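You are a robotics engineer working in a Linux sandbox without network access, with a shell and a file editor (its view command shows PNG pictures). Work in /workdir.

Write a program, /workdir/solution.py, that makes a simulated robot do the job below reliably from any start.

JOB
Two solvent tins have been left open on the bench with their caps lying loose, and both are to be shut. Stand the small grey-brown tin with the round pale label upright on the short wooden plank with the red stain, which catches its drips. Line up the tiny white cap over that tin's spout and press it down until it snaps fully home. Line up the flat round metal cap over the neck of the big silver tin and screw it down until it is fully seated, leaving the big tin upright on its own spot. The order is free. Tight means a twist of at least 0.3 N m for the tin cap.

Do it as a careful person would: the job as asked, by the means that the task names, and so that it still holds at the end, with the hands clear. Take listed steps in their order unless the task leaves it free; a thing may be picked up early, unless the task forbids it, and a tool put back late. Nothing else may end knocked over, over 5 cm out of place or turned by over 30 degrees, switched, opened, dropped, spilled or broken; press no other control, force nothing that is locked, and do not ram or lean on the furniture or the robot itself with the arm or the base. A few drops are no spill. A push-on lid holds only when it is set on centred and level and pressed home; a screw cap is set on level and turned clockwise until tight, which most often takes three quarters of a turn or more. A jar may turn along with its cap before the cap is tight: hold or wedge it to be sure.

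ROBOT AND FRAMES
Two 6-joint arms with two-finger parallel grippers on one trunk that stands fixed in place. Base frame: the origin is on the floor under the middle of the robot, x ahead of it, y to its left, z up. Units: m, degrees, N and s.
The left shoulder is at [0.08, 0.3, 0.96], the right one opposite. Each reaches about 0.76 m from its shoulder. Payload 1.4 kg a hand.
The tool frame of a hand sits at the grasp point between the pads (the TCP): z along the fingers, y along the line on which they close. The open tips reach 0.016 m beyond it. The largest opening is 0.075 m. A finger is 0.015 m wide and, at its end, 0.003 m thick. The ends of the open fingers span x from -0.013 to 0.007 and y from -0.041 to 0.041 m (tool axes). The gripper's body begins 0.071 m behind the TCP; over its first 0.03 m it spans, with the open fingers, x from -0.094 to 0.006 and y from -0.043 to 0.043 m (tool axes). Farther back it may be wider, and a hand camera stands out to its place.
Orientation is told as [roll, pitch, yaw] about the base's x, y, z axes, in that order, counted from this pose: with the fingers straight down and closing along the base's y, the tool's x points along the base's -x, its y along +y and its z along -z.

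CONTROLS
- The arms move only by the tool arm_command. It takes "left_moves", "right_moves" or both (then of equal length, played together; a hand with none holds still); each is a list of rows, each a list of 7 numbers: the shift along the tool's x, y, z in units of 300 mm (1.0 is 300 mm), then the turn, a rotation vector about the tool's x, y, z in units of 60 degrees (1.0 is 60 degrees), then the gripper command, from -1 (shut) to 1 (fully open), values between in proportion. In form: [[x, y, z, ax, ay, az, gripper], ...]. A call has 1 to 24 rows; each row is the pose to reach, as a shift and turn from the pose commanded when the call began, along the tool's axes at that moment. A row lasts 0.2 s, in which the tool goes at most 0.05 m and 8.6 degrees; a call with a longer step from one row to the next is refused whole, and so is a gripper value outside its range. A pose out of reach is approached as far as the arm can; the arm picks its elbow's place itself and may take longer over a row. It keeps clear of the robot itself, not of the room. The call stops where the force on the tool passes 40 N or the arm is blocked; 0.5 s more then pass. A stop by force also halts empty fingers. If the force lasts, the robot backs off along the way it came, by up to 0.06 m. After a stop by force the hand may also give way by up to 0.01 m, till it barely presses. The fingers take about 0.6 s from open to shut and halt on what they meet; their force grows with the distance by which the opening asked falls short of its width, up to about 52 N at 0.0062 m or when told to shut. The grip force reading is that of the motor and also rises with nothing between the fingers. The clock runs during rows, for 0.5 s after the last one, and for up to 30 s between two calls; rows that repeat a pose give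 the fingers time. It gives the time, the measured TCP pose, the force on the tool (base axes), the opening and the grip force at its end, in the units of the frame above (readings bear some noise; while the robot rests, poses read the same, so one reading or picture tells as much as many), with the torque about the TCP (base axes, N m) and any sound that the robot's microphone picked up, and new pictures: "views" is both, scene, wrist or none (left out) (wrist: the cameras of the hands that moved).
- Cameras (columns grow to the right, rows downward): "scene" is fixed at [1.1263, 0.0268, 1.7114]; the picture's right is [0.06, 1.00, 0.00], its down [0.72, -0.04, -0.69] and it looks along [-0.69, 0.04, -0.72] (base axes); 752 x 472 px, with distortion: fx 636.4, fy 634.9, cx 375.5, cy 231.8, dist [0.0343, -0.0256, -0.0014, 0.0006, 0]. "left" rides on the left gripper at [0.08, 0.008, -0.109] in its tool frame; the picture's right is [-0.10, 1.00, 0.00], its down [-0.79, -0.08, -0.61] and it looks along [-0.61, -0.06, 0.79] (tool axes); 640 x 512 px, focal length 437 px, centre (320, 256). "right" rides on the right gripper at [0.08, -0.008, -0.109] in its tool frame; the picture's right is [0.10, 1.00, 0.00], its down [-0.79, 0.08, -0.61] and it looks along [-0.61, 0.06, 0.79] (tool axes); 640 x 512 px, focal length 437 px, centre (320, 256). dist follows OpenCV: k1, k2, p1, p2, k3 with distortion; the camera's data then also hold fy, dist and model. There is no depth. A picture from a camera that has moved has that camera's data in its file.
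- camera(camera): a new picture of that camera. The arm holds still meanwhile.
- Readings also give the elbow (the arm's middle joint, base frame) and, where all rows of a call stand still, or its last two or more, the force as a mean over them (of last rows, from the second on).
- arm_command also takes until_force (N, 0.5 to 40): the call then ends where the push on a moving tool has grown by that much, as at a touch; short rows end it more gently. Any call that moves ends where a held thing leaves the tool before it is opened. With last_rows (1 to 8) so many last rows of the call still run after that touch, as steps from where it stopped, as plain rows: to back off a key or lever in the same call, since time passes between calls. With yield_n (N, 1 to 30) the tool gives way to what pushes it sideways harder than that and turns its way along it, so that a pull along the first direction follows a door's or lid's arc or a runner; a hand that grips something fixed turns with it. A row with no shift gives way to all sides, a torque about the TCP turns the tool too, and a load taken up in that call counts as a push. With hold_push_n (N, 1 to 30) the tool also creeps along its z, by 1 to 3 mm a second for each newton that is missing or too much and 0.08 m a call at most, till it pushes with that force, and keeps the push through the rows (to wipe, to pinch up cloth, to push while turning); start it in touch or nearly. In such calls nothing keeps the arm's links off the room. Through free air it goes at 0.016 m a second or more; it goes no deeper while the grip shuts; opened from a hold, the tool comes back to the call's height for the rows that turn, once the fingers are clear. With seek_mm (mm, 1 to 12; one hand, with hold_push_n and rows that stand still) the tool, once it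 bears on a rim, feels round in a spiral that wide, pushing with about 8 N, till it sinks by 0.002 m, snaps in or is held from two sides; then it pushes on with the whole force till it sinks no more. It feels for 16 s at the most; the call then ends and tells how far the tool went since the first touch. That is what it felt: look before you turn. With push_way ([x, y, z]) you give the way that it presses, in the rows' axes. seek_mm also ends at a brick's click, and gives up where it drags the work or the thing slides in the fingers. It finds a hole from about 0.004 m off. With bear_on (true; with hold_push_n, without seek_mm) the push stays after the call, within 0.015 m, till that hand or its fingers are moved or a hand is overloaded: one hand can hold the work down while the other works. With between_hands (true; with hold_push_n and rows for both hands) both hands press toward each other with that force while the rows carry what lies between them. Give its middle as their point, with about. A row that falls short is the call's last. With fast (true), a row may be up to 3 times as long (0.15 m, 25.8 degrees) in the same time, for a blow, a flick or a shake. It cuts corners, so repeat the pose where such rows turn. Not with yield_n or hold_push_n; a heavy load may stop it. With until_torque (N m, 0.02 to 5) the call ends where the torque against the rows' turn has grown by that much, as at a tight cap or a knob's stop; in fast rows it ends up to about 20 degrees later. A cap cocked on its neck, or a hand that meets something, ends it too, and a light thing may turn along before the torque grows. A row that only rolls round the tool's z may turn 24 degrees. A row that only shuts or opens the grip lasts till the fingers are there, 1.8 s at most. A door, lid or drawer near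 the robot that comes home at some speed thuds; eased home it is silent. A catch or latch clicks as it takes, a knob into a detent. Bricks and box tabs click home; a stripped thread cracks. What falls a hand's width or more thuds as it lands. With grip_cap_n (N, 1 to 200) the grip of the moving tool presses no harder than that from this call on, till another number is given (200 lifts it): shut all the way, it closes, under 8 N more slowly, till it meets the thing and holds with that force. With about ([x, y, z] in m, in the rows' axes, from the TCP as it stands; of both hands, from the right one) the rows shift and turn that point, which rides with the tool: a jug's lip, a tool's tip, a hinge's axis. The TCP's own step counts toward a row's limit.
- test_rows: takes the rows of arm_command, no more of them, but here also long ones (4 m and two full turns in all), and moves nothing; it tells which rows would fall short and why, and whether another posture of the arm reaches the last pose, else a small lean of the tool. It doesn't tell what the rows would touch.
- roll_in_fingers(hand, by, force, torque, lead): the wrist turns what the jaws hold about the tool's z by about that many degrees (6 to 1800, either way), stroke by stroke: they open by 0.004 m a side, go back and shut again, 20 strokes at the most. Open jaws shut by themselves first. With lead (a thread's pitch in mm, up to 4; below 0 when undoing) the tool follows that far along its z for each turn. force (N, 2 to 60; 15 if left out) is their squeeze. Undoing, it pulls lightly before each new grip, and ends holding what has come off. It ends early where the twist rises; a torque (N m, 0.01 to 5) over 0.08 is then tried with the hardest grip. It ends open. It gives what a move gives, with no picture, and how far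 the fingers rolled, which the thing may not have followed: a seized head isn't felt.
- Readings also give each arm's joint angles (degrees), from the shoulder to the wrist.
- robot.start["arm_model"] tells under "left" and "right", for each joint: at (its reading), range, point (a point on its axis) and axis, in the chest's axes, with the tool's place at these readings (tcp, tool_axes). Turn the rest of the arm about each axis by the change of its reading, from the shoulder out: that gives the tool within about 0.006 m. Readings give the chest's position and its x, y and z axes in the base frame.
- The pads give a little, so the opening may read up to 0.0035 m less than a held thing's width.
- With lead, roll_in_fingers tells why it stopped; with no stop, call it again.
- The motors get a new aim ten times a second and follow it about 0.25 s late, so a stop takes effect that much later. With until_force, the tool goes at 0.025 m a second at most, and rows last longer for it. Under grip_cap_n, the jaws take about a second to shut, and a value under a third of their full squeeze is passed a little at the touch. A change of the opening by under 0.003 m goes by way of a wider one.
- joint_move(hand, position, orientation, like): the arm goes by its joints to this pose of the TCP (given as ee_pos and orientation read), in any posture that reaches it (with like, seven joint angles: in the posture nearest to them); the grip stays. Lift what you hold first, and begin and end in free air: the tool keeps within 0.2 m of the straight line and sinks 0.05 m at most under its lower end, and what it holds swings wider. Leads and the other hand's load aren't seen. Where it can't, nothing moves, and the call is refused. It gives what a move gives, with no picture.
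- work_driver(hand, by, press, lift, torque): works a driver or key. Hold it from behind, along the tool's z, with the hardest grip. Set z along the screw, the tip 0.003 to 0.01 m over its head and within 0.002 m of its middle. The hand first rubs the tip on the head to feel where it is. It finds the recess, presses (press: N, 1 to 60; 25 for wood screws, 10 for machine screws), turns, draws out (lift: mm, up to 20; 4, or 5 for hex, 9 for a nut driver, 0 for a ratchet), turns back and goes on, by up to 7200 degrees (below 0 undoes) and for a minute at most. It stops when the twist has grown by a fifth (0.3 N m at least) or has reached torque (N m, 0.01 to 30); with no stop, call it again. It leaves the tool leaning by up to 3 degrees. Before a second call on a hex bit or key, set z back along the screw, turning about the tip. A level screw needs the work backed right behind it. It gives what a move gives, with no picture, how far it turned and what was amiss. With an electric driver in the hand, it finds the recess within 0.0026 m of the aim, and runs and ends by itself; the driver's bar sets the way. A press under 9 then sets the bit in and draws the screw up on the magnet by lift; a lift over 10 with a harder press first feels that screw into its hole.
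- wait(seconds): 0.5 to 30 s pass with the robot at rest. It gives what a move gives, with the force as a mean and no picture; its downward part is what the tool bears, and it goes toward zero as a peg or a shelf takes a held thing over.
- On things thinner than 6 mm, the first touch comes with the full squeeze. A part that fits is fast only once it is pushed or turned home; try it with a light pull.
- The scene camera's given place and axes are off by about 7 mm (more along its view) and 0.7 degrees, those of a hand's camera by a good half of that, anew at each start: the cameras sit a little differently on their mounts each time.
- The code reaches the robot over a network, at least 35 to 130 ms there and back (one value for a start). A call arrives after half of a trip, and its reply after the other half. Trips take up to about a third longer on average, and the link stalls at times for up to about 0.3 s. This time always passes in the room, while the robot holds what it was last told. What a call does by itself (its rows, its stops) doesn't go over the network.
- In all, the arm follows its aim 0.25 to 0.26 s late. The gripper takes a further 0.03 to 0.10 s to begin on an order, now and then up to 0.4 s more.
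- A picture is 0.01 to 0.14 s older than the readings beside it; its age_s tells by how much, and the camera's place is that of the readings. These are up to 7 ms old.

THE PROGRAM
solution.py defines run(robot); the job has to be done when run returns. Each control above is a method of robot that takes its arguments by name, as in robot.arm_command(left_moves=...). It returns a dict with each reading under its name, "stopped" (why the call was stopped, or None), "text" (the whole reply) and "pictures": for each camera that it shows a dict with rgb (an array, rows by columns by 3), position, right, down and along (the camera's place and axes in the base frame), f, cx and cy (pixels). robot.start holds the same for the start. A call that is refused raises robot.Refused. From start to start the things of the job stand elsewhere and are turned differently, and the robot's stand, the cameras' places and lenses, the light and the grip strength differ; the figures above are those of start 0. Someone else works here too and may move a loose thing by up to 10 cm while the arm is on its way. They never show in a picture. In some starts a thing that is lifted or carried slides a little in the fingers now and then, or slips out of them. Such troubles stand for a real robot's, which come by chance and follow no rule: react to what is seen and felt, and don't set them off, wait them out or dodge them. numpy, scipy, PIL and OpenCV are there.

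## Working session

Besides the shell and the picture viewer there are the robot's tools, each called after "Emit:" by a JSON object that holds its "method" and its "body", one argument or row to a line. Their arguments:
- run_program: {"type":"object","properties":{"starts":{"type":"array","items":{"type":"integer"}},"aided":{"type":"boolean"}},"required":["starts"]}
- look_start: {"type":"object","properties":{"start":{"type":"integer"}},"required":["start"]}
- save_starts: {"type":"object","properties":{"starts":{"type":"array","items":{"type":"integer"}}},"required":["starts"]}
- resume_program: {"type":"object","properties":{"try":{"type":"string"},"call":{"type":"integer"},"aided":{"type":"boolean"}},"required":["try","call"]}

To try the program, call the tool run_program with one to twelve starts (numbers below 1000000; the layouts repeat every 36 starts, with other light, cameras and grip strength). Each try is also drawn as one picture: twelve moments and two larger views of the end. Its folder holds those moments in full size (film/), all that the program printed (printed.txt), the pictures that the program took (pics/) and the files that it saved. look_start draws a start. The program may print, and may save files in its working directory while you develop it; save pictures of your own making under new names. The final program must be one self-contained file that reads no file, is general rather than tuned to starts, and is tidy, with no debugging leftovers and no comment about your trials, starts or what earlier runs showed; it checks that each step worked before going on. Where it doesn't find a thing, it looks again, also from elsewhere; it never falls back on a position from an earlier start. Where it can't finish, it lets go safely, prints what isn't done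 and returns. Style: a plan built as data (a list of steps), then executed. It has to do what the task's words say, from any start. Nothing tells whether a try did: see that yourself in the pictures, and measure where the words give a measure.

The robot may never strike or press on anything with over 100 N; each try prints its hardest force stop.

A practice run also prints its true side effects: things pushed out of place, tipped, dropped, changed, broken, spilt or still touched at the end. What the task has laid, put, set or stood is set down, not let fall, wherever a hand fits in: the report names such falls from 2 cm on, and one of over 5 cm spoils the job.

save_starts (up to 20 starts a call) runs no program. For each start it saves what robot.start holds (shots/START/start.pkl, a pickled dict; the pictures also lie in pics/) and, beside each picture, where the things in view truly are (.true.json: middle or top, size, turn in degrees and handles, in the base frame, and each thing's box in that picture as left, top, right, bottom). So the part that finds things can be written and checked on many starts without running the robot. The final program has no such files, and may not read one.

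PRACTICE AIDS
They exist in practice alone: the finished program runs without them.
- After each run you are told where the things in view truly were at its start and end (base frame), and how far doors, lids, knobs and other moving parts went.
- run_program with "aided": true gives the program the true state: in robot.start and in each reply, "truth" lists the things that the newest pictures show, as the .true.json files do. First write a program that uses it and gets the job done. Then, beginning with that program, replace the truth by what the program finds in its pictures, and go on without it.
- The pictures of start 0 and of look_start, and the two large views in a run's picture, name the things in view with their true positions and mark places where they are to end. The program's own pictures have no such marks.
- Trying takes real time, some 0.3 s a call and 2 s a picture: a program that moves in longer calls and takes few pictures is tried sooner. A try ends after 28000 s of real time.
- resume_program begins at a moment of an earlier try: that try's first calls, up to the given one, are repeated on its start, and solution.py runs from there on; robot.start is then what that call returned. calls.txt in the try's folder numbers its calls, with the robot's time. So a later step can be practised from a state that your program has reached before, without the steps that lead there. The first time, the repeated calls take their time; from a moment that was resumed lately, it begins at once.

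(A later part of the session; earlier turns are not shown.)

View /workdir/runs/002_start1/pics/000_scene.png

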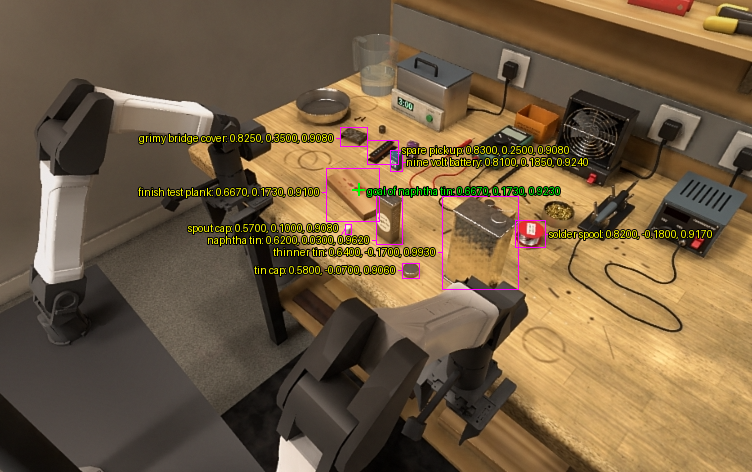

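```bash
cd /workdir; cat > survey.py <<'E'
import pickle, json, numpy as np, cv2
ims=[]
for s in range(40):
    d=pickle.load(open(f'shots/{s}/start.pkl','rb'))
    t=json.load(open(f'shots/{s}/pics/000_scene.true.json'))['things']
    p=d['pictures']['scene']
    print(s, 'cam',p['position'], p['along'], p['f'], p['rgb'].shape, 'chest', d['chest position'], d['left_ee_pos'])
    for x in t:
        if x['name'] in ('naphtha tin','finish test plank','thinner tin','spout cap','tin cap'): print('    ',x['name'],x['centre'],x['size'],x['yaw'],x['tilt'])
    print('     others',[x['name'] for x in t if x['name'] not in ('naphtha tin','finish test plank','thinner tin','spout cap','tin cap')])
    im=cv2.resize(p['rgb'][:,:,::-1].copy(),(752,472)); cv2.putText(im,str(s),(10,30),0,1,(0,255,0),2); ims.append(im)
for k in range(0,36,6):
    cv2.imwrite(f'pics/sv{k}.png',np.vstack([np.hstack(ims[k+i:k+i+2]) for i in (0,2,4)]))
E
python3 survey.py
```

```text
0 cam [1.1263 0.0268 1.7114] [-0.6893  0.0417 -0.7232] 636.4 (472, 752, 3) chest [0.0001, 0.0001, 0.9601] [0.3952, 0.2999, 0.889]
     naphtha tin [0.62, 0.08, 0.962] [0.048, 0.031, 0.125] -90.0 0
     finish test plank [0.666, 0.246, 0.91] [0.16, 0.07, 0.02] -102.0 0
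     thinner tin [0.64, -0.12, 0.993] [0.096, 0.054, 0.186] -90.0 0
     spout cap [0.57, 0.15, 0.908] [0.013, 0.013, 0.016] -90.0 0
     tin cap [0.58, -0.02, 0.906] [0.031, 0.031, 0.012] -90.0 0
     others ['nine volt battery', 'spare pickup', 'grimy bridge cover']
1 cam [ 0.0681 -0.4713  1.634 ] [ 0.5129  0.507  -0.6927] 491.1 (472, 752, 3) chest [0.0, 0.0, 0.96] [0.3974, 0.3015, 0.8853]
     naphtha tin [0.62, 0.03, 0.962] [0.048, 0.031, 0.125] -90.0 0
     finish test plank [0.667, 0.173, 0.91] [0.16, 0.07, 0.02] -100.0 0
     thinner tin [0.64, -0.17, 0.993] [0.096, 0.054, 0.186] -90.0 0
     spout cap [0.57, 0.1, 0.908] [0.013, 0.013, 0.016] -90.0 0
     tin cap [0.58, -0.07, 0.906] [0.031, 0.031, 0.012] -90.0 0
     others ['nine volt battery', 'grimy bridge cover', 'spare pickup', 'solder spool']
2 cam [ 0.048  -0.4238  1.6893] [ 0.578   0.4826 -0.658 ] 636.4 (472, 752, 3) chest [-0.0002, 0.0001, 0.9599] [0.3982, 0.2975, 0.8862]
     naphtha tin [0.57, -0.02, 0.962] [0.048, 0.031, 0.125] -90.0 0
     finish test plank [0.54, 0.241, 0.91] [0.16, 0.07, 0.02] -84.0 0
     thinner tin [0.59, -0.22, 0.993] [0.096, 0.054, 0.186] -90.0 0
     tin cap [0.53, -0.12, 0.906] [0.031, 0.031, 0.012] -90.0 0
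     spout cap [0.52, 0.05, 0.908] [0.013, 0.013, 0.016] -90.0 0
     others ['grimy bridge cover', 'solder spool', 'spare pickup', 'nine volt battery', 'wiring block', 'iron cord', 'parts dish']
3 cam [1.3928 0.3206 1.8393] [-0.7259 -0.2788 -0.6288] 636.4 (472, 752, 3) chest [-0.0001, 0.0002, 0.9601] [0.3977, 0.3007, 0.8855]
     naphtha tin [0.62, -0.02, 0.962] [0.048, 0.031, 0.125] -90.0 0
     finish test plank [0.614, 0.222, 0.91] [0.16, 0.07, 0.02] 56.0 0
     thinner tin [0.64, -0.22, 0.993] [0.096, 0.054, 0.186] -90.0 0
     tin cap [0.58, -0.12, 0.906] [0.031, 0.031, 0.012] -90.0 0
     spout cap [0.57, 0.05, 0.908] [0.013, 0.013, 0.016] -90.0 0
     others ['grimy bridge cover', 'solder spool', 'spare pickup', 'nine volt battery']
4 cam [0.5589 0.8005 1.5824] [-0.0716 -0.7946 -0.6029] 446.3 (472, 752, 3) chest [0.0001, -0.0001, 0.96] [0.3967, 0.3019, 0.8849]
     naphtha tin [0.62, 0.03, 0.962] [0.048, 0.031, 0.125] -90.0 0
     finish test plank [0.622, 0.331, 0.91] [0.16, 0.07, 0.02] 50.0 0
     thinner tin [0.64, -0.17, 0.993] [0.096, 0.054, 0.186] -90.0 0
     spout cap [0.57, 0.1, 0.908] [0.013, 0.013, 0.016] -90.0 0
     tin cap [0.58, -0.07, 0.906] [0.031, 0.031, 0.012] -90.0 0
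     others ['nine volt battery', 'grimy bridge cover', 'spare pickup', 'solder spool']
5 cam [ 0.4039 -0.9526  1.7904] [ 0.0482  0.833  -0.5512] 636.4 (472, 752, 3) chest [-0.0001, -0.0002, 0.96] [0.3989, 0.2979, 0.8853]
     naphtha tin [0.57, 0.08, 0.962] [0.048, 0.031, 0.125] -90.0 0
     finish test plank [0.534, 0.273, 0.91] [0.16, 0.07, 0.02] 154.0 0
     thinner tin [0.59, -0.12, 0.993] [0.096, 0.054, 0.186] -90.0 0
     spout cap [0.52, 0.15, 0.908] [0.013, 0.013, 0.016] -90.0 0
     tin cap [0.53, -0.02, 0.906] [0.031, 0.031, 0.012] -90.0 0
     others ['nine volt battery', 'spare pickup', 'grimy bridge cover', 'iron cord', 'solder spool', 'nine volt battery', 'red probe lead']
6 cam [0.06   0.5479 1.5713] [ 0.5561 -0.5772 -0.598 ] 453.1 (472, 752, 3) chest [0.0002, -0.0, 0.9602] [0.3967, 0.302, 0.8847]
     naphtha tin [0.62, 0.03, 0.962] [0.048, 0.031, 0.125] -90.0 0
     finish test plank [0.689, 0.244, 0.91] [0.16, 0.07, 0.02] 132.0 0
     thinner tin [0.64, -0.17, 0.993] [0.096, 0.054, 0.186] -90.0 0
     tin cap [0.58, -0.07, 0.906] [0.031, 0.031, 0.012] -90.0 0
     others ['nine volt battery', 'grimy bridge cover', 'spare pickup', 'solder spool']
7 cam [0.5706 0.8564 1.5544] [-0.1271 -0.807  -0.5767] 454.1 (472, 752, 3) chest [-0.0001, -0.0002, 0.9601] [0.3989, 0.3001, 0.8849]
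     naphtha tin [0.62, 0.08, 0.962] [0.048, 0.031, 0.125] -90.0 0
     finish test plank [0.589, 0.405, 0.91] [0.16, 0.07, 0.02] 15.0 0
     thinner tin [0.64, -0.12, 0.993] [0.096, 0.054, 0.186] -90.0 0
     spout cap [0.57, 0.15, 0.908] [0.013, 0.013, 0.016] -90.0 0
     tin cap [0.58, -0.02, 0.906] [0.031, 0.031, 0.012] -90.0 0
     others ['nine volt battery', 'spare pickup', 'grimy bridge cover']
8 cam [ 1.2241 -0.1448  1.5287] [-0.8201  0.2289 -0.5245] 636.4 (472, 752, 3) chest [0.0001, -0.0, 0.96] [0.3993, 0.3001, 0.8856]
     naphtha tin [0.62, 0.08, 0.962] [0.048, 0.031, 0.125] -90.0 0
     finish test plank [0.65, 0.202, 0.91] [0.16, 0.07, 0.02] 100.0 0
     thinner tin [0.64, -0.12, 0.993] [0.096, 0.054, 0.186] -90.0 0
     spout cap [0.57, 0.15, 0.908] [0.013, 0.013, 0.016] -90.0 0
     tin cap [0.58, -0.02, 0.906] [0.031, 0.031, 0.012] -90.0 0
     others ['nine volt battery', 'spare pickup', 'grimy bridge cover']
9 cam [0.1529 0.5678 1.6924] [ 0.4845 -0.5312 -0.6951] 467.2 (472, 752, 3) chest [0.0, -0.0001, 0.96] [0.3996, 0.3021, 0.8851]
     naphtha tin [0.67, 0.08, 0.962] [0.048, 0.031, 0.125] -90.0 0
     finish test plank [0.747, 0.302, 0.91] [0.16, 0.07, 0.02] -121.0 0
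     thinner tin [0.69, -0.12, 0.993] [0.096, 0.054, 0.186] -90.0 0
     spout cap [0.62, 0.15, 0.908] [0.013, 0.013, 0.016] -90.0 0
     tin cap [0.63, -0.02, 0.906] [0.031, 0.031, 0.012] -90.0 0
     others []
10 cam [0.3472 1.0843 1.6774] [ 0.1162 -0.8583 -0.4999] 636.4 (472, 752, 3) chest [-0.0001, 0.0001, 0.9598] [0.3942, 0.3025, 0.8896]
     naphtha tin [0.62, -0.02, 0.962] [0.048, 0.031, 0.125] -90.0 0
     finish test plank [0.579, 0.276, 0.91] [0.16, 0.07, 0.02] -104.0 0
     thinner tin [0.64, -0.22, 0.993] [0.096, 0.054, 0.186] -90.0 0
     tin cap [0.58, -0.12, 0.906] [0.031, 0.031, 0.012] -90.0 0
     others ['grimy bridge cover', 'solder spool', 'spare pickup', 'nine volt battery']
11 cam [0.0958 0.4845 1.6581] [ 0.4457 -0.576  -0.6852] 431.8 (472, 752, 3) chest [-0.0001, -0.0001, 0.9599] [0.3975, 0.297, 0.8854]
     naphtha tin [0.62, -0.02, 0.962] [0.048, 0.031, 0.125] -90.0 0
     finish test plank [0.532, 0.174, 0.91] [0.16, 0.07, 0.02] 88.0 0
     thinner tin [0.64, -0.22, 0.993] [0.096, 0.054, 0.186] -90.0 0
     tin cap [0.58, -0.12, 0.906] [0.031, 0.031, 0.012] -90.0 0
     spout cap [0.57, 0.05, 0.908] [0.013, 0.013, 0.016] -90.0 0
     others ['grimy bridge cover', 'solder spool', 'spare pickup', 'nine volt battery']
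12 cam [1.0265 0.2835 1.6253] [-0.687  -0.342  -0.6411] 542.2 (472, 752, 3) chest [0.0001, 0.0, 0.96] [0.3024, 0.3023, 0.8903]
     naphtha tin [0.52, -0.07, 0.962] [0.048, 0.031, 0.125] -90.0 0
     finish test plank [0.553, 0.228, 0.91] [0.16, 0.07, 0.02] -61.0 0
     thinner tin [0.54, -0.27, 0.993] [0.096, 0.054, 0.186] -90.0 0
     tin cap [0.48, -0.17, 0.906] [0.031, 0.031, 0.012] -90.0 0
     spout cap [0.47, 0.0, 0.908] [0.013, 0.013, 0.016] -90.0 0
     others ['solder spool', 'wiring block']
13 cam [ 0.0617 -0.4345  1.695 ] [ 0.4955  0.5965 -0.6314] 636.4 (472, 752, 3) chest [0.0001, 0.0001, 0.9599] [0.3967, 0.2976, 0.8858]
     naphtha tin [0.57, 0.08, 0.962] [0.048, 0.031, 0.125] -90.0 0
     finish test plank [0.548, 0.291, 0.91] [0.16, 0.07, 0.02] -157.0 0
     thinner tin [0.59, -0.12, 0.993] [0.096, 0.054, 0.186] -90.0 0
     spout cap [0.52, 0.15, 0.908] [0.013, 0.013, 0.016] -90.0 0
     tin cap [0.53, -0.02, 0.906] [0.031, 0.031, 0.012] -90.0 0
     others ['nine volt battery', 'spare pickup', 'grimy bridge cover', 'iron cord', 'solder spool', 'nine volt battery', 'red probe lead']
14 cam [-0.0847  0.5314  2.0349] [ 0.4467 -0.4087 -0.7959] 636.4 (472, 752, 3) chest [-0.0, 0.0001, 0.9601] [0.3073, 0.3002, 0.8857]
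     naphtha tin [0.57, 0.08, 0.962] [0.048, 0.031, 0.125] -90.0 0
     finish test plank [0.518, 0.249, 0.91] [0.16, 0.07, 0.02] -16.0 0
     thinner tin [0.59, -0.12, 0.993] [0.096, 0.054, 0.186] -90.0 0
     spout cap [0.52, 0.15, 0.908] [0.013, 0.013, 0.016] -90.0 0
     tin cap [0.53, -0.02, 0.906] [0.031, 0.031, 0.012] -90.0 0
     others ['iron cord', 'solder spool']
15 cam [1.1574 0.1219 1.7662] [-0.6704 -0.0029 -0.742 ] 636.4 (472, 752, 3) chest [-0.0, -0.0001, 0.96] [0.3984, 0.3007, 0.8852]
     naphtha tin [0.62, 0.08, 0.962] [0.048, 0.031, 0.125] -90.0 0
     finish test plank [0.662, 0.373, 0.91] [0.16, 0.07, 0.02] 50.0 0
     thinner tin [0.64, -0.12, 0.993] [0.096, 0.054, 0.186] -90.0 0
     spout cap [0.57, 0.15, 0.908] [0.013, 0.013, 0.016] -90.0 0
     tin cap [0.58, -0.02, 0.906] [0.031, 0.031, 0.012] -90.0 0
     others ['nine volt battery', 'spare pickup', 'grimy bridge cover']
16 cam [ 1.0454 -0.02    1.7344] [-0.6764  0.1013 -0.7295] 636.4 (472, 752, 3) chest [-0.0, 0.0001, 0.96] [0.3968, 0.2996, 0.8847]
     naphtha tin [0.57, 0.03, 0.962] [0.048, 0.031, 0.125] -90.0 0
     finish test plank [0.543, 0.324, 0.91] [0.16, 0.07, 0.02] -116.0 0
     thinner tin [0.59, -0.17, 0.993] [0.096, 0.054, 0.186] -90.0 0
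     spout cap [0.52, 0.1, 0.908] [0.013, 0.013, 0.016] -90.0 0
     tin cap [0.53, -0.07, 0.906] [0.031, 0.031, 0.012] -90.0 0
     others ['grimy bridge cover', 'spare pickup']
17 cam [1.1861 0.0898 1.6912] [-0.7249 -0.0344 -0.688 ] 615.9 (472, 752, 3) chest [-0.0001, 0.0, 0.9599] [0.3967, 0.2992, 0.8852]
     naphtha tin [0.62, 0.03, 0.962] [0.048, 0.031, 0.125] -90.0 0
     finish test plank [0.698, 0.298, 0.91] [0.16, 0.07, 0.02] -96.0 0
     thinner tin [0.64, -0.17, 0.993] [0.096, 0.054, 0.186] -90.0 0
     spout cap [0.57, 0.1, 0.908] [0.013, 0.013, 0.016] -90.0 0
     tin cap [0.58, -0.07, 0.906] [0.031, 0.031, 0.012] -90.0 0
     others ['nine volt battery', 'grimy bridge cover', 'spare pickup', 'solder spool']
18 cam [ 1.0435 -0.2804  1.6174] [-0.6815  0.3633 -0.6353] 636.4 (472, 752, 3) chest [0.0, 0.0002, 0.9601] [0.3994, 0.3032, 0.8857]
     naphtha tin [0.57, 0.03, 0.962] [0.048, 0.031, 0.125] -90.0 0
     finish test plank [0.531, 0.286, 0.91] [0.16, 0.07, 0.02] 159.0 0
     thinner tin [0.59, -0.17, 0.993] [0.096, 0.054, 0.186] -90.0 0
     spout cap [0.52, 0.1, 0.908] [0.013, 0.013, 0.016] -90.0 0
     tin cap [0.53, -0.07, 0.906] [0.031, 0.031, 0.012] -90.0 0
     others ['grimy bridge cover', 'nine volt battery', 'spare pickup', 'nine volt battery', 'parts dish']
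19 cam [0.4339 1.0174 1.7292] [-0.0266 -0.8343 -0.5507] 636.4 (472, 752, 3) chest [-0.0001, -0.0001, 0.9601] [0.3058, 0.3001, 0.8856]
     naphtha tin [0.57, -0.02, 0.962] [0.048, 0.031, 0.125] -90.0 0
     finish test plank [0.51, 0.28, 0.91] [0.16, 0.07, 0.02] -3.0 0
     thinner tin [0.59, -0.22, 0.993] [0.096, 0.054, 0.186] -90.0 0
     tin cap [0.53, -0.12, 0.906] [0.031, 0.031, 0.012] -90.0 0
     spout cap [0.52, 0.05, 0.908] [0.013, 0.013, 0.016] -90.0 0
     others ['solder spool', 'wiring block', 'iron cord']
20 cam [ 1.0129 -0.132   1.7145] [-0.6503  0.2357 -0.7221] 636.4 (472, 752, 3) chest [0.0001, 0.0001, 0.9599] [0.3975, 0.3031, 0.8844]
     naphtha tin [0.57, 0.08, 0.962] [0.048, 0.031, 0.125] -90.0 0
     finish test plank [0.557, 0.281, 0.91] [0.16, 0.07, 0.02] 176.0 0
     thinner tin [0.59, -0.12, 0.993] [0.096, 0.054, 0.186] -90.0 0
     spout cap [0.52, 0.15, 0.908] [0.013, 0.013, 0.016] -90.0 0
     tin cap [0.53, -0.02, 0.906] [0.031, 0.031, 0.012] -90.0 0
     others ['nine volt battery', 'spare pickup', 'grimy bridge cover', 'red probe lead']
21 cam [ 1.2267 -0.2645  1.9783] [-0.6347  0.227  -0.7386] 636.4 (472, 752, 3) chest [0.0, 0.0002, 0.96] [0.3991, 0.2998, 0.8844]
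     naphtha tin [0.57, -0.02, 0.962] [0.048, 0.031, 0.125] -90.0 0
     finish test plank [0.584, 0.213, 0.91] [0.16, 0.07, 0.02] -19.0 0
     thinner tin [0.59, -0.22, 0.993] [0.096, 0.054, 0.186] -90.0 0
     tin cap [0.53, -0.12, 0.906] [0.031, 0.031, 0.012] -90.0 0
     spout cap [0.52, 0.05, 0.908] [0.013, 0.013, 0.016] -90.0 0
     others ['grimy bridge cover', 'solder spool', 'spare pickup', 'nine volt battery', 'wiring block', 'iron cord', 'parts dish']
22 cam [1.1445 0.0511 1.6922] [-0.7243 -0.0247 -0.689 ] 636.4 (472, 752, 3) chest [-0.0002, 0.0, 0.96] [0.3976, 0.2993, 0.8855]
     naphtha tin [0.62, -0.02, 0.962] [0.048, 0.031, 0.125] -90.0 0
     finish test plank [0.641, 0.304, 0.91] [0.16, 0.07, 0.02] 90.0 0
     thinner tin [0.64, -0.22, 0.993] [0.096, 0.054, 0.186] -90.0 0
     tin cap [0.58, -0.12, 0.906] [0.031, 0.031, 0.012] -90.0 0
     spout cap [0.57, 0.05, 0.908] [0.013, 0.013, 0.016] -90.0 0
     others []
23 cam [ 1.0801 -0.0197  1.7081] [-0.6811  0.0681 -0.729 ] 631.4 (472, 752, 3) chest [0.0001, 0.0001, 0.9599] [0.3976, 0.2997, 0.8855]
     naphtha tin [0.57, 0.03, 0.962] [0.048, 0.031, 0.125] -90.0 0
     finish test plank [0.63, 0.243, 0.91] [0.16, 0.07, 0.02] 61.0 0
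     thinner tin [0.59, -0.17, 0.993] [0.096, 0.054, 0.186] -90.0 0
     spout cap [0.52, 0.1, 0.908] [0.013, 0.013, 0.016] -90.0 0
     tin cap [0.53, -0.07, 0.906] [0.031, 0.031, 0.012] -90.0 0
     others ['nine volt battery', 'grimy bridge cover', 'spare pickup', 'wiring block']
24 cam [0.0601 0.5942 1.5613] [ 0.4693 -0.6502 -0.5975] 426.3 (472, 752, 3) chest [0.0001, -0.0, 0.9601] [0.3063, 0.2992, 0.8878]
     naphtha tin [0.57, -0.02, 0.962] [0.048, 0.031, 0.125] -90.0 0
     finish test plank [0.538, 0.249, 0.91] [0.16, 0.07, 0.02] -29.0 0
     thinner tin [0.59, -0.22, 0.993] [0.096, 0.054, 0.186] -90.0 0
     tin cap [0.53, -0.12, 0.906] [0.031, 0.031, 0.012] -90.0 0
     spout cap [0.52, 0.05, 0.908] [0.013, 0.013, 0.016] -90.0 0
     others ['solder spool', 'wiring block', 'iron cord']
25 cam [1.2636 0.1127 2.007 ] [-0.6414 -0.0843 -0.7626] 636.4 (472, 752, 3) chest [0.0001, 0.0002, 0.9601] [0.3981, 0.3014, 0.8912]
     naphtha tin [0.62, 0.03, 0.962] [0.048, 0.031, 0.125] -90.0 0
     finish test plank [0.611, 0.226, 0.91] [0.16, 0.07, 0.02] -89.0 0
     thinner tin [0.64, -0.17, 0.993] [0.096, 0.054, 0.186] -90.0 0
     spout cap [0.57, 0.1, 0.908] [0.013, 0.013, 0.016] -90.0 0
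     tin cap [0.58, -0.07, 0.906] [0.031, 0.031, 0.012] -90.0 0
     others ['nine volt battery', 'grimy bridge cover', 'spare pickup', 'solder spool']
26 cam [-0.0335 -0.5206  1.6032] [ 0.5198  0.5565 -0.6482] 487.7 (472, 752, 3) chest [-0.0001, -0.0002, 0.9601] [0.3057, 0.2996, 0.8843]
     naphtha tin [0.52, 0.03, 0.962] [0.048, 0.031, 0.125] -90.0 0
     finish test plank [0.498, 0.31, 0.91] [0.16, 0.07, 0.02] -110.0 0
     thinner tin [0.54, -0.17, 0.993] [0.096, 0.054, 0.186] -90.0 0
     spout cap [0.47, 0.1, 0.908] [0.013, 0.013, 0.016] -90.0 0
     tin cap [0.48, -0.07, 0.906] [0.031, 0.031, 0.012] -90.0 0
     others ['nine volt battery', 'grimy bridge cover', 'spare pickup', 'solder spool']
27 cam [ 0.4409 -0.7158  1.5243] [-0.0451  0.8607 -0.5071] 636.4 (472, 752, 3) chest [-0.0001, 0.0001, 0.9599] [0.3058, 0.2987, 0.8842]
     naphtha tin [0.52, 0.03, 0.962] [0.048, 0.031, 0.125] -90.0 0
     finish test plank [0.466, 0.175, 0.91] [0.16, 0.07, 0.02] 176.0 0
     thinner tin [0.54, -0.17, 0.993] [0.096, 0.054, 0.186] -90.0 0
     spout cap [0.47, 0.1, 0.908] [0.013, 0.013, 0.016] -90.0 0
     tin cap [0.48, -0.07, 0.906] [0.031, 0.031, 0.012] -90.0 0
     others ['nine volt battery', 'grimy bridge cover', 'spare pickup', 'solder spool']
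28 cam [1.1356 0.2936 1.5752] [-0.7273 -0.3412 -0.5955] 566.4 (472, 752, 3) chest [-0.0, -0.0001, 0.96] [0.3971, 0.303, 0.8857]
     naphtha tin [0.62, 0.03, 0.962] [0.048, 0.031, 0.125] -90.0 0
     finish test plank [0.597, 0.222, 0.91] [0.16, 0.07, 0.02] 171.0 0
     thinner tin [0.64, -0.17, 0.993] [0.096, 0.054, 0.186] -90.0 0
     spout cap [0.57, 0.1, 0.908] [0.013, 0.013, 0.016] -90.0 0
     tin cap [0.58, -0.07, 0.906] [0.031, 0.031, 0.012] -90.0 0
     others ['solder spool']
29 cam [1.2616 0.2186 1.9852] [-0.6616 -0.1672 -0.731 ] 636.4 (472, 752, 3) chest [0.0, -0.0001, 0.9599] [0.3973, 0.2997, 0.8855]
     naphtha tin [0.62, 0.03, 0.962] [0.048, 0.031, 0.125] -90.0 0
     finish test plank [0.53, 0.266, 0.91] [0.16, 0.07, 0.02] -91.0 0
     thinner tin [0.64, -0.17, 0.993] [0.096, 0.054, 0.186] -90.0 0
     spout cap [0.57, 0.1, 0.908] [0.013, 0.013, 0.016] -90.0 0
     tin cap [0.58, -0.07, 0.906] [0.031, 0.031, 0.012] -90.0 0
     others ['nine volt battery', 'spare pickup', 'solder spool']
30 cam [1.014  0.2845 1.6442] [-0.654  -0.3502 -0.6706] 552.7 (472, 752, 3) chest [0.0001, 0.0, 0.96] [0.3983, 0.2993, 0.8858]
     naphtha tin [0.57, -0.02, 0.962] [0.048, 0.031, 0.125] -90.0 0
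     finish test plank [0.546, 0.213, 0.91] [0.16, 0.07, 0.02] 148.0 0
     thinner tin [0.59, -0.22, 0.993] [0.096, 0.054, 0.186] -90.0 0
     tin cap [0.53, -0.12, 0.906] [0.031, 0.031, 0.012] -90.0 0
     spout cap [0.52, 0.05, 0.908] [0.013, 0.013, 0.016] -90.0 0
     others ['solder spool', 'wiring block', 'iron cord']
31 cam [ 1.1558 -0.0561  1.673 ] [-0.7387  0.043  -0.6726] 636.4 (472, 752, 3) chest [-0.0, -0.0, 0.9599] [0.3978, 0.301, 0.8866]
     naphtha tin [0.67, -0.02, 0.962] [0.048, 0.031, 0.125] -90.0 0
     finish test plank [0.598, 0.214, 0.91] [0.16, 0.07, 0.02] -107.0 0
     thinner tin [0.69, -0.22, 0.993] [0.096, 0.054, 0.186] -90.0 0
     tin cap [0.63, -0.12, 0.906] [0.031, 0.031, 0.012] -90.0 0
     spout cap [0.62, 0.05, 0.908] [0.013, 0.013, 0.016] -90.0 0
     others []
32 cam [ 0.0494 -0.5062  1.5854] [ 0.527   0.5687 -0.6315] 464.1 (472, 752, 3) chest [-0.0, 0.0001, 0.9601] [0.3988, 0.3, 0.885]
     naphtha tin [0.62, 0.03, 0.962] [0.048, 0.031, 0.125] -90.0 0
     finish test plank [0.675, 0.34, 0.91] [0.16, 0.07, 0.02] 169.0 0
     thinner tin [0.64, -0.17, 0.993] [0.096, 0.054, 0.186] -90.0 0
     spout cap [0.57, 0.1, 0.908] [0.013, 0.013, 0.016] -90.0 0
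     tin cap [0.58, -0.07, 0.906] [0.031, 0.031, 0.012] -90.0 0
     others ['nine volt battery', 'grimy bridge cover', 'spare pickup', 'solder spool']
33 cam [-0.1034  0.6224  2.0057] [ 0.4994 -0.4557 -0.7368] 636.4 (472, 752, 3) chest [0.0, -0.0001, 0.9599] [0.3964, 0.3016, 0.885]
     naphtha tin [0.62, 0.08, 0.962] [0.048, 0.031, 0.125] -90.0 0
     finish test plank [0.589, 0.314, 0.91] [0.16, 0.07, 0.02] -106.0 0
     thinner tin [0.64, -0.12, 0.993] [0.096, 0.054, 0.186] -90.0 0
     spout cap [0.57, 0.15, 0.908] [0.013, 0.013, 0.016] -90.0 0
     tin cap [0.58, -0.02, 0.906] [0.031, 0.031, 0.012] -90.0 0
     others ['nine volt battery', 'spare pickup', 'grimy bridge cover']
34 cam [1.2765 0.5137 1.8865] [-0.6405 -0.3728 -0.6714] 636.4 (472, 752, 3) chest [-0.0, -0.0001, 0.9599] [0.3943, 0.3025, 0.8872]
     naphtha tin [0.57, 0.03, 0.962] [0.048, 0.031, 0.125] -90.0 0
     finish test plank [0.615, 0.309, 0.91] [0.16, 0.07, 0.02] 164.0 0
     thinner tin [0.59, -0.17, 0.993] [0.096, 0.054, 0.186] -90.0 0
     spout cap [0.52, 0.1, 0.908] [0.013, 0.013, 0.016] -90.0 0
     tin cap [0.53, -0.07, 0.906] [0.031, 0.031, 0.012] -90.0 0
     others ['grimy bridge cover', 'nine volt battery', 'spare pickup', 'solder spool', 'iron cord', 'wiring block', 'nine volt battery']
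35 cam [ 0.0574 -0.5096  1.6315] [ 0.5129  0.5241 -0.6799] 522.7 (472, 752, 3) chest [0.0001, -0.0001, 0.9601] [0.3977, 0.3028, 0.8852]
     naphtha tin [0.57, -0.02, 0.962] [0.048, 0.031, 0.125] -90.0 0
     finish test plank [0.508, 0.262, 0.91] [0.16, 0.07, 0.02] -45.0 0
     thinner tin [0.59, -0.22, 0.993] [0.096, 0.054, 0.186] -90.0 0
     tin cap [0.53, -0.12, 0.906] [0.031, 0.031, 0.012] -90.0 0
     spout cap [0.52, 0.05, 0.908] [0.013, 0.013, 0.016] -90.0 0
     others ['grimy bridge cover', 'solder spool', 'spare pickup', 'nine volt battery', 'wiring block', 'iron cord', 'parts dish']
36 cam [1.4013 0.5591 1.7244] [-0.7291 -0.4231 -0.5379] 636.4 (472, 752, 3) chest [-0.0001, -0.0001, 0.96] [0.3943, 0.3022, 0.8884]
     naphtha tin [0.62, 0.08, 0.962] [0.048, 0.031, 0.125] -90.0 0
     finish test plank [0.666, 0.246, 0.91] [0.16, 0.07, 0.02] -102.0 0
     thinner tin [0.64, -0.12, 0.993] [0.096, 0.054, 0.186] -90.0 0
     spout cap [0.57, 0.15, 0.908] [0.013, 0.013, 0.016] -90.0 0
     tin cap [0.58, -0.02, 0.906] [0.031, 0.031, 0.012] -90.0 0
     others []
37 cam [0.2935 1.0227 1.6732] [ 0.1951 -0.8534 -0.4833] 636.4 (472, 752, 3) chest [-0.0001, 0.0001, 0.9601] [0.3974, 0.3017, 0.8854]
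     naphtha tin [0.62, 0.03, 0.962] [0.048, 0.031, 0.125] -90.0 0
     finish test plank [0.667, 0.173, 0.91] [0.16, 0.07, 0.02] -100.0 0
     thinner tin [0.64, -0.17, 0.993] [0.096, 0.054, 0.186] -90.0 0
     tin cap [0.58, -0.07, 0.906] [0.031, 0.031, 0.012] -90.0 0
     others ['nine volt battery', 'grimy bridge cover', 'spare pickup', 'solder spool']
38 cam [ 1.1955 -0.1693  2.0056] [-0.6313  0.16   -0.7588] 636.4 (472, 752, 3) chest [0.0001, 0.0, 0.96] [0.3978, 0.2998, 0.8857]
     naphtha tin [0.57, -0.02, 0.962] [0.048, 0.031, 0.125] -90.0 0
     finish test plank [0.54, 0.241, 0.91] [0.16, 0.07, 0.02] -84.0 0
     thinner tin [0.59, -0.22, 0.993] [0.096, 0.054, 0.186] -90.0 0
     tin cap [0.53, -0.12, 0.906] [0.031, 0.031, 0.012] -90.0 0
     spout cap [0.52, 0.05, 0.908] [0.013, 0.013, 0.016] -90.0 0
     others ['grimy bridge cover', 'solder spool', 'spare pickup', 'nine volt battery', 'wiring block', 'parts dish']
39 cam [ 0.0683 -0.3965  1.6979] [ 0.573   0.4876 -0.6588] 636.4 (472, 752, 3) chest [-0.0001, 0.0001, 0.9599] [0.3974, 0.3008, 0.885]
     naphtha tin [0.62, -0.02, 0.962] [0.048, 0.031, 0.125] -90.0 0
     finish test plank [0.614, 0.222, 0.91] [0.16, 0.07, 0.02] 56.0 0
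     thinner tin [0.64, -0.22, 0.993] [0.096, 0.054, 0.186] -90.0 0
     tin cap [0.58, -0.12, 0.906] [0.031, 0.031, 0.012] -90.0 0
     spout cap [0.57, 0.05, 0.908] [0.013, 0.013, 0.016] -90.0 0
     others ['grimy bridge cover', 'solder spool', 'spare pickup', 'nine volt battery']
```

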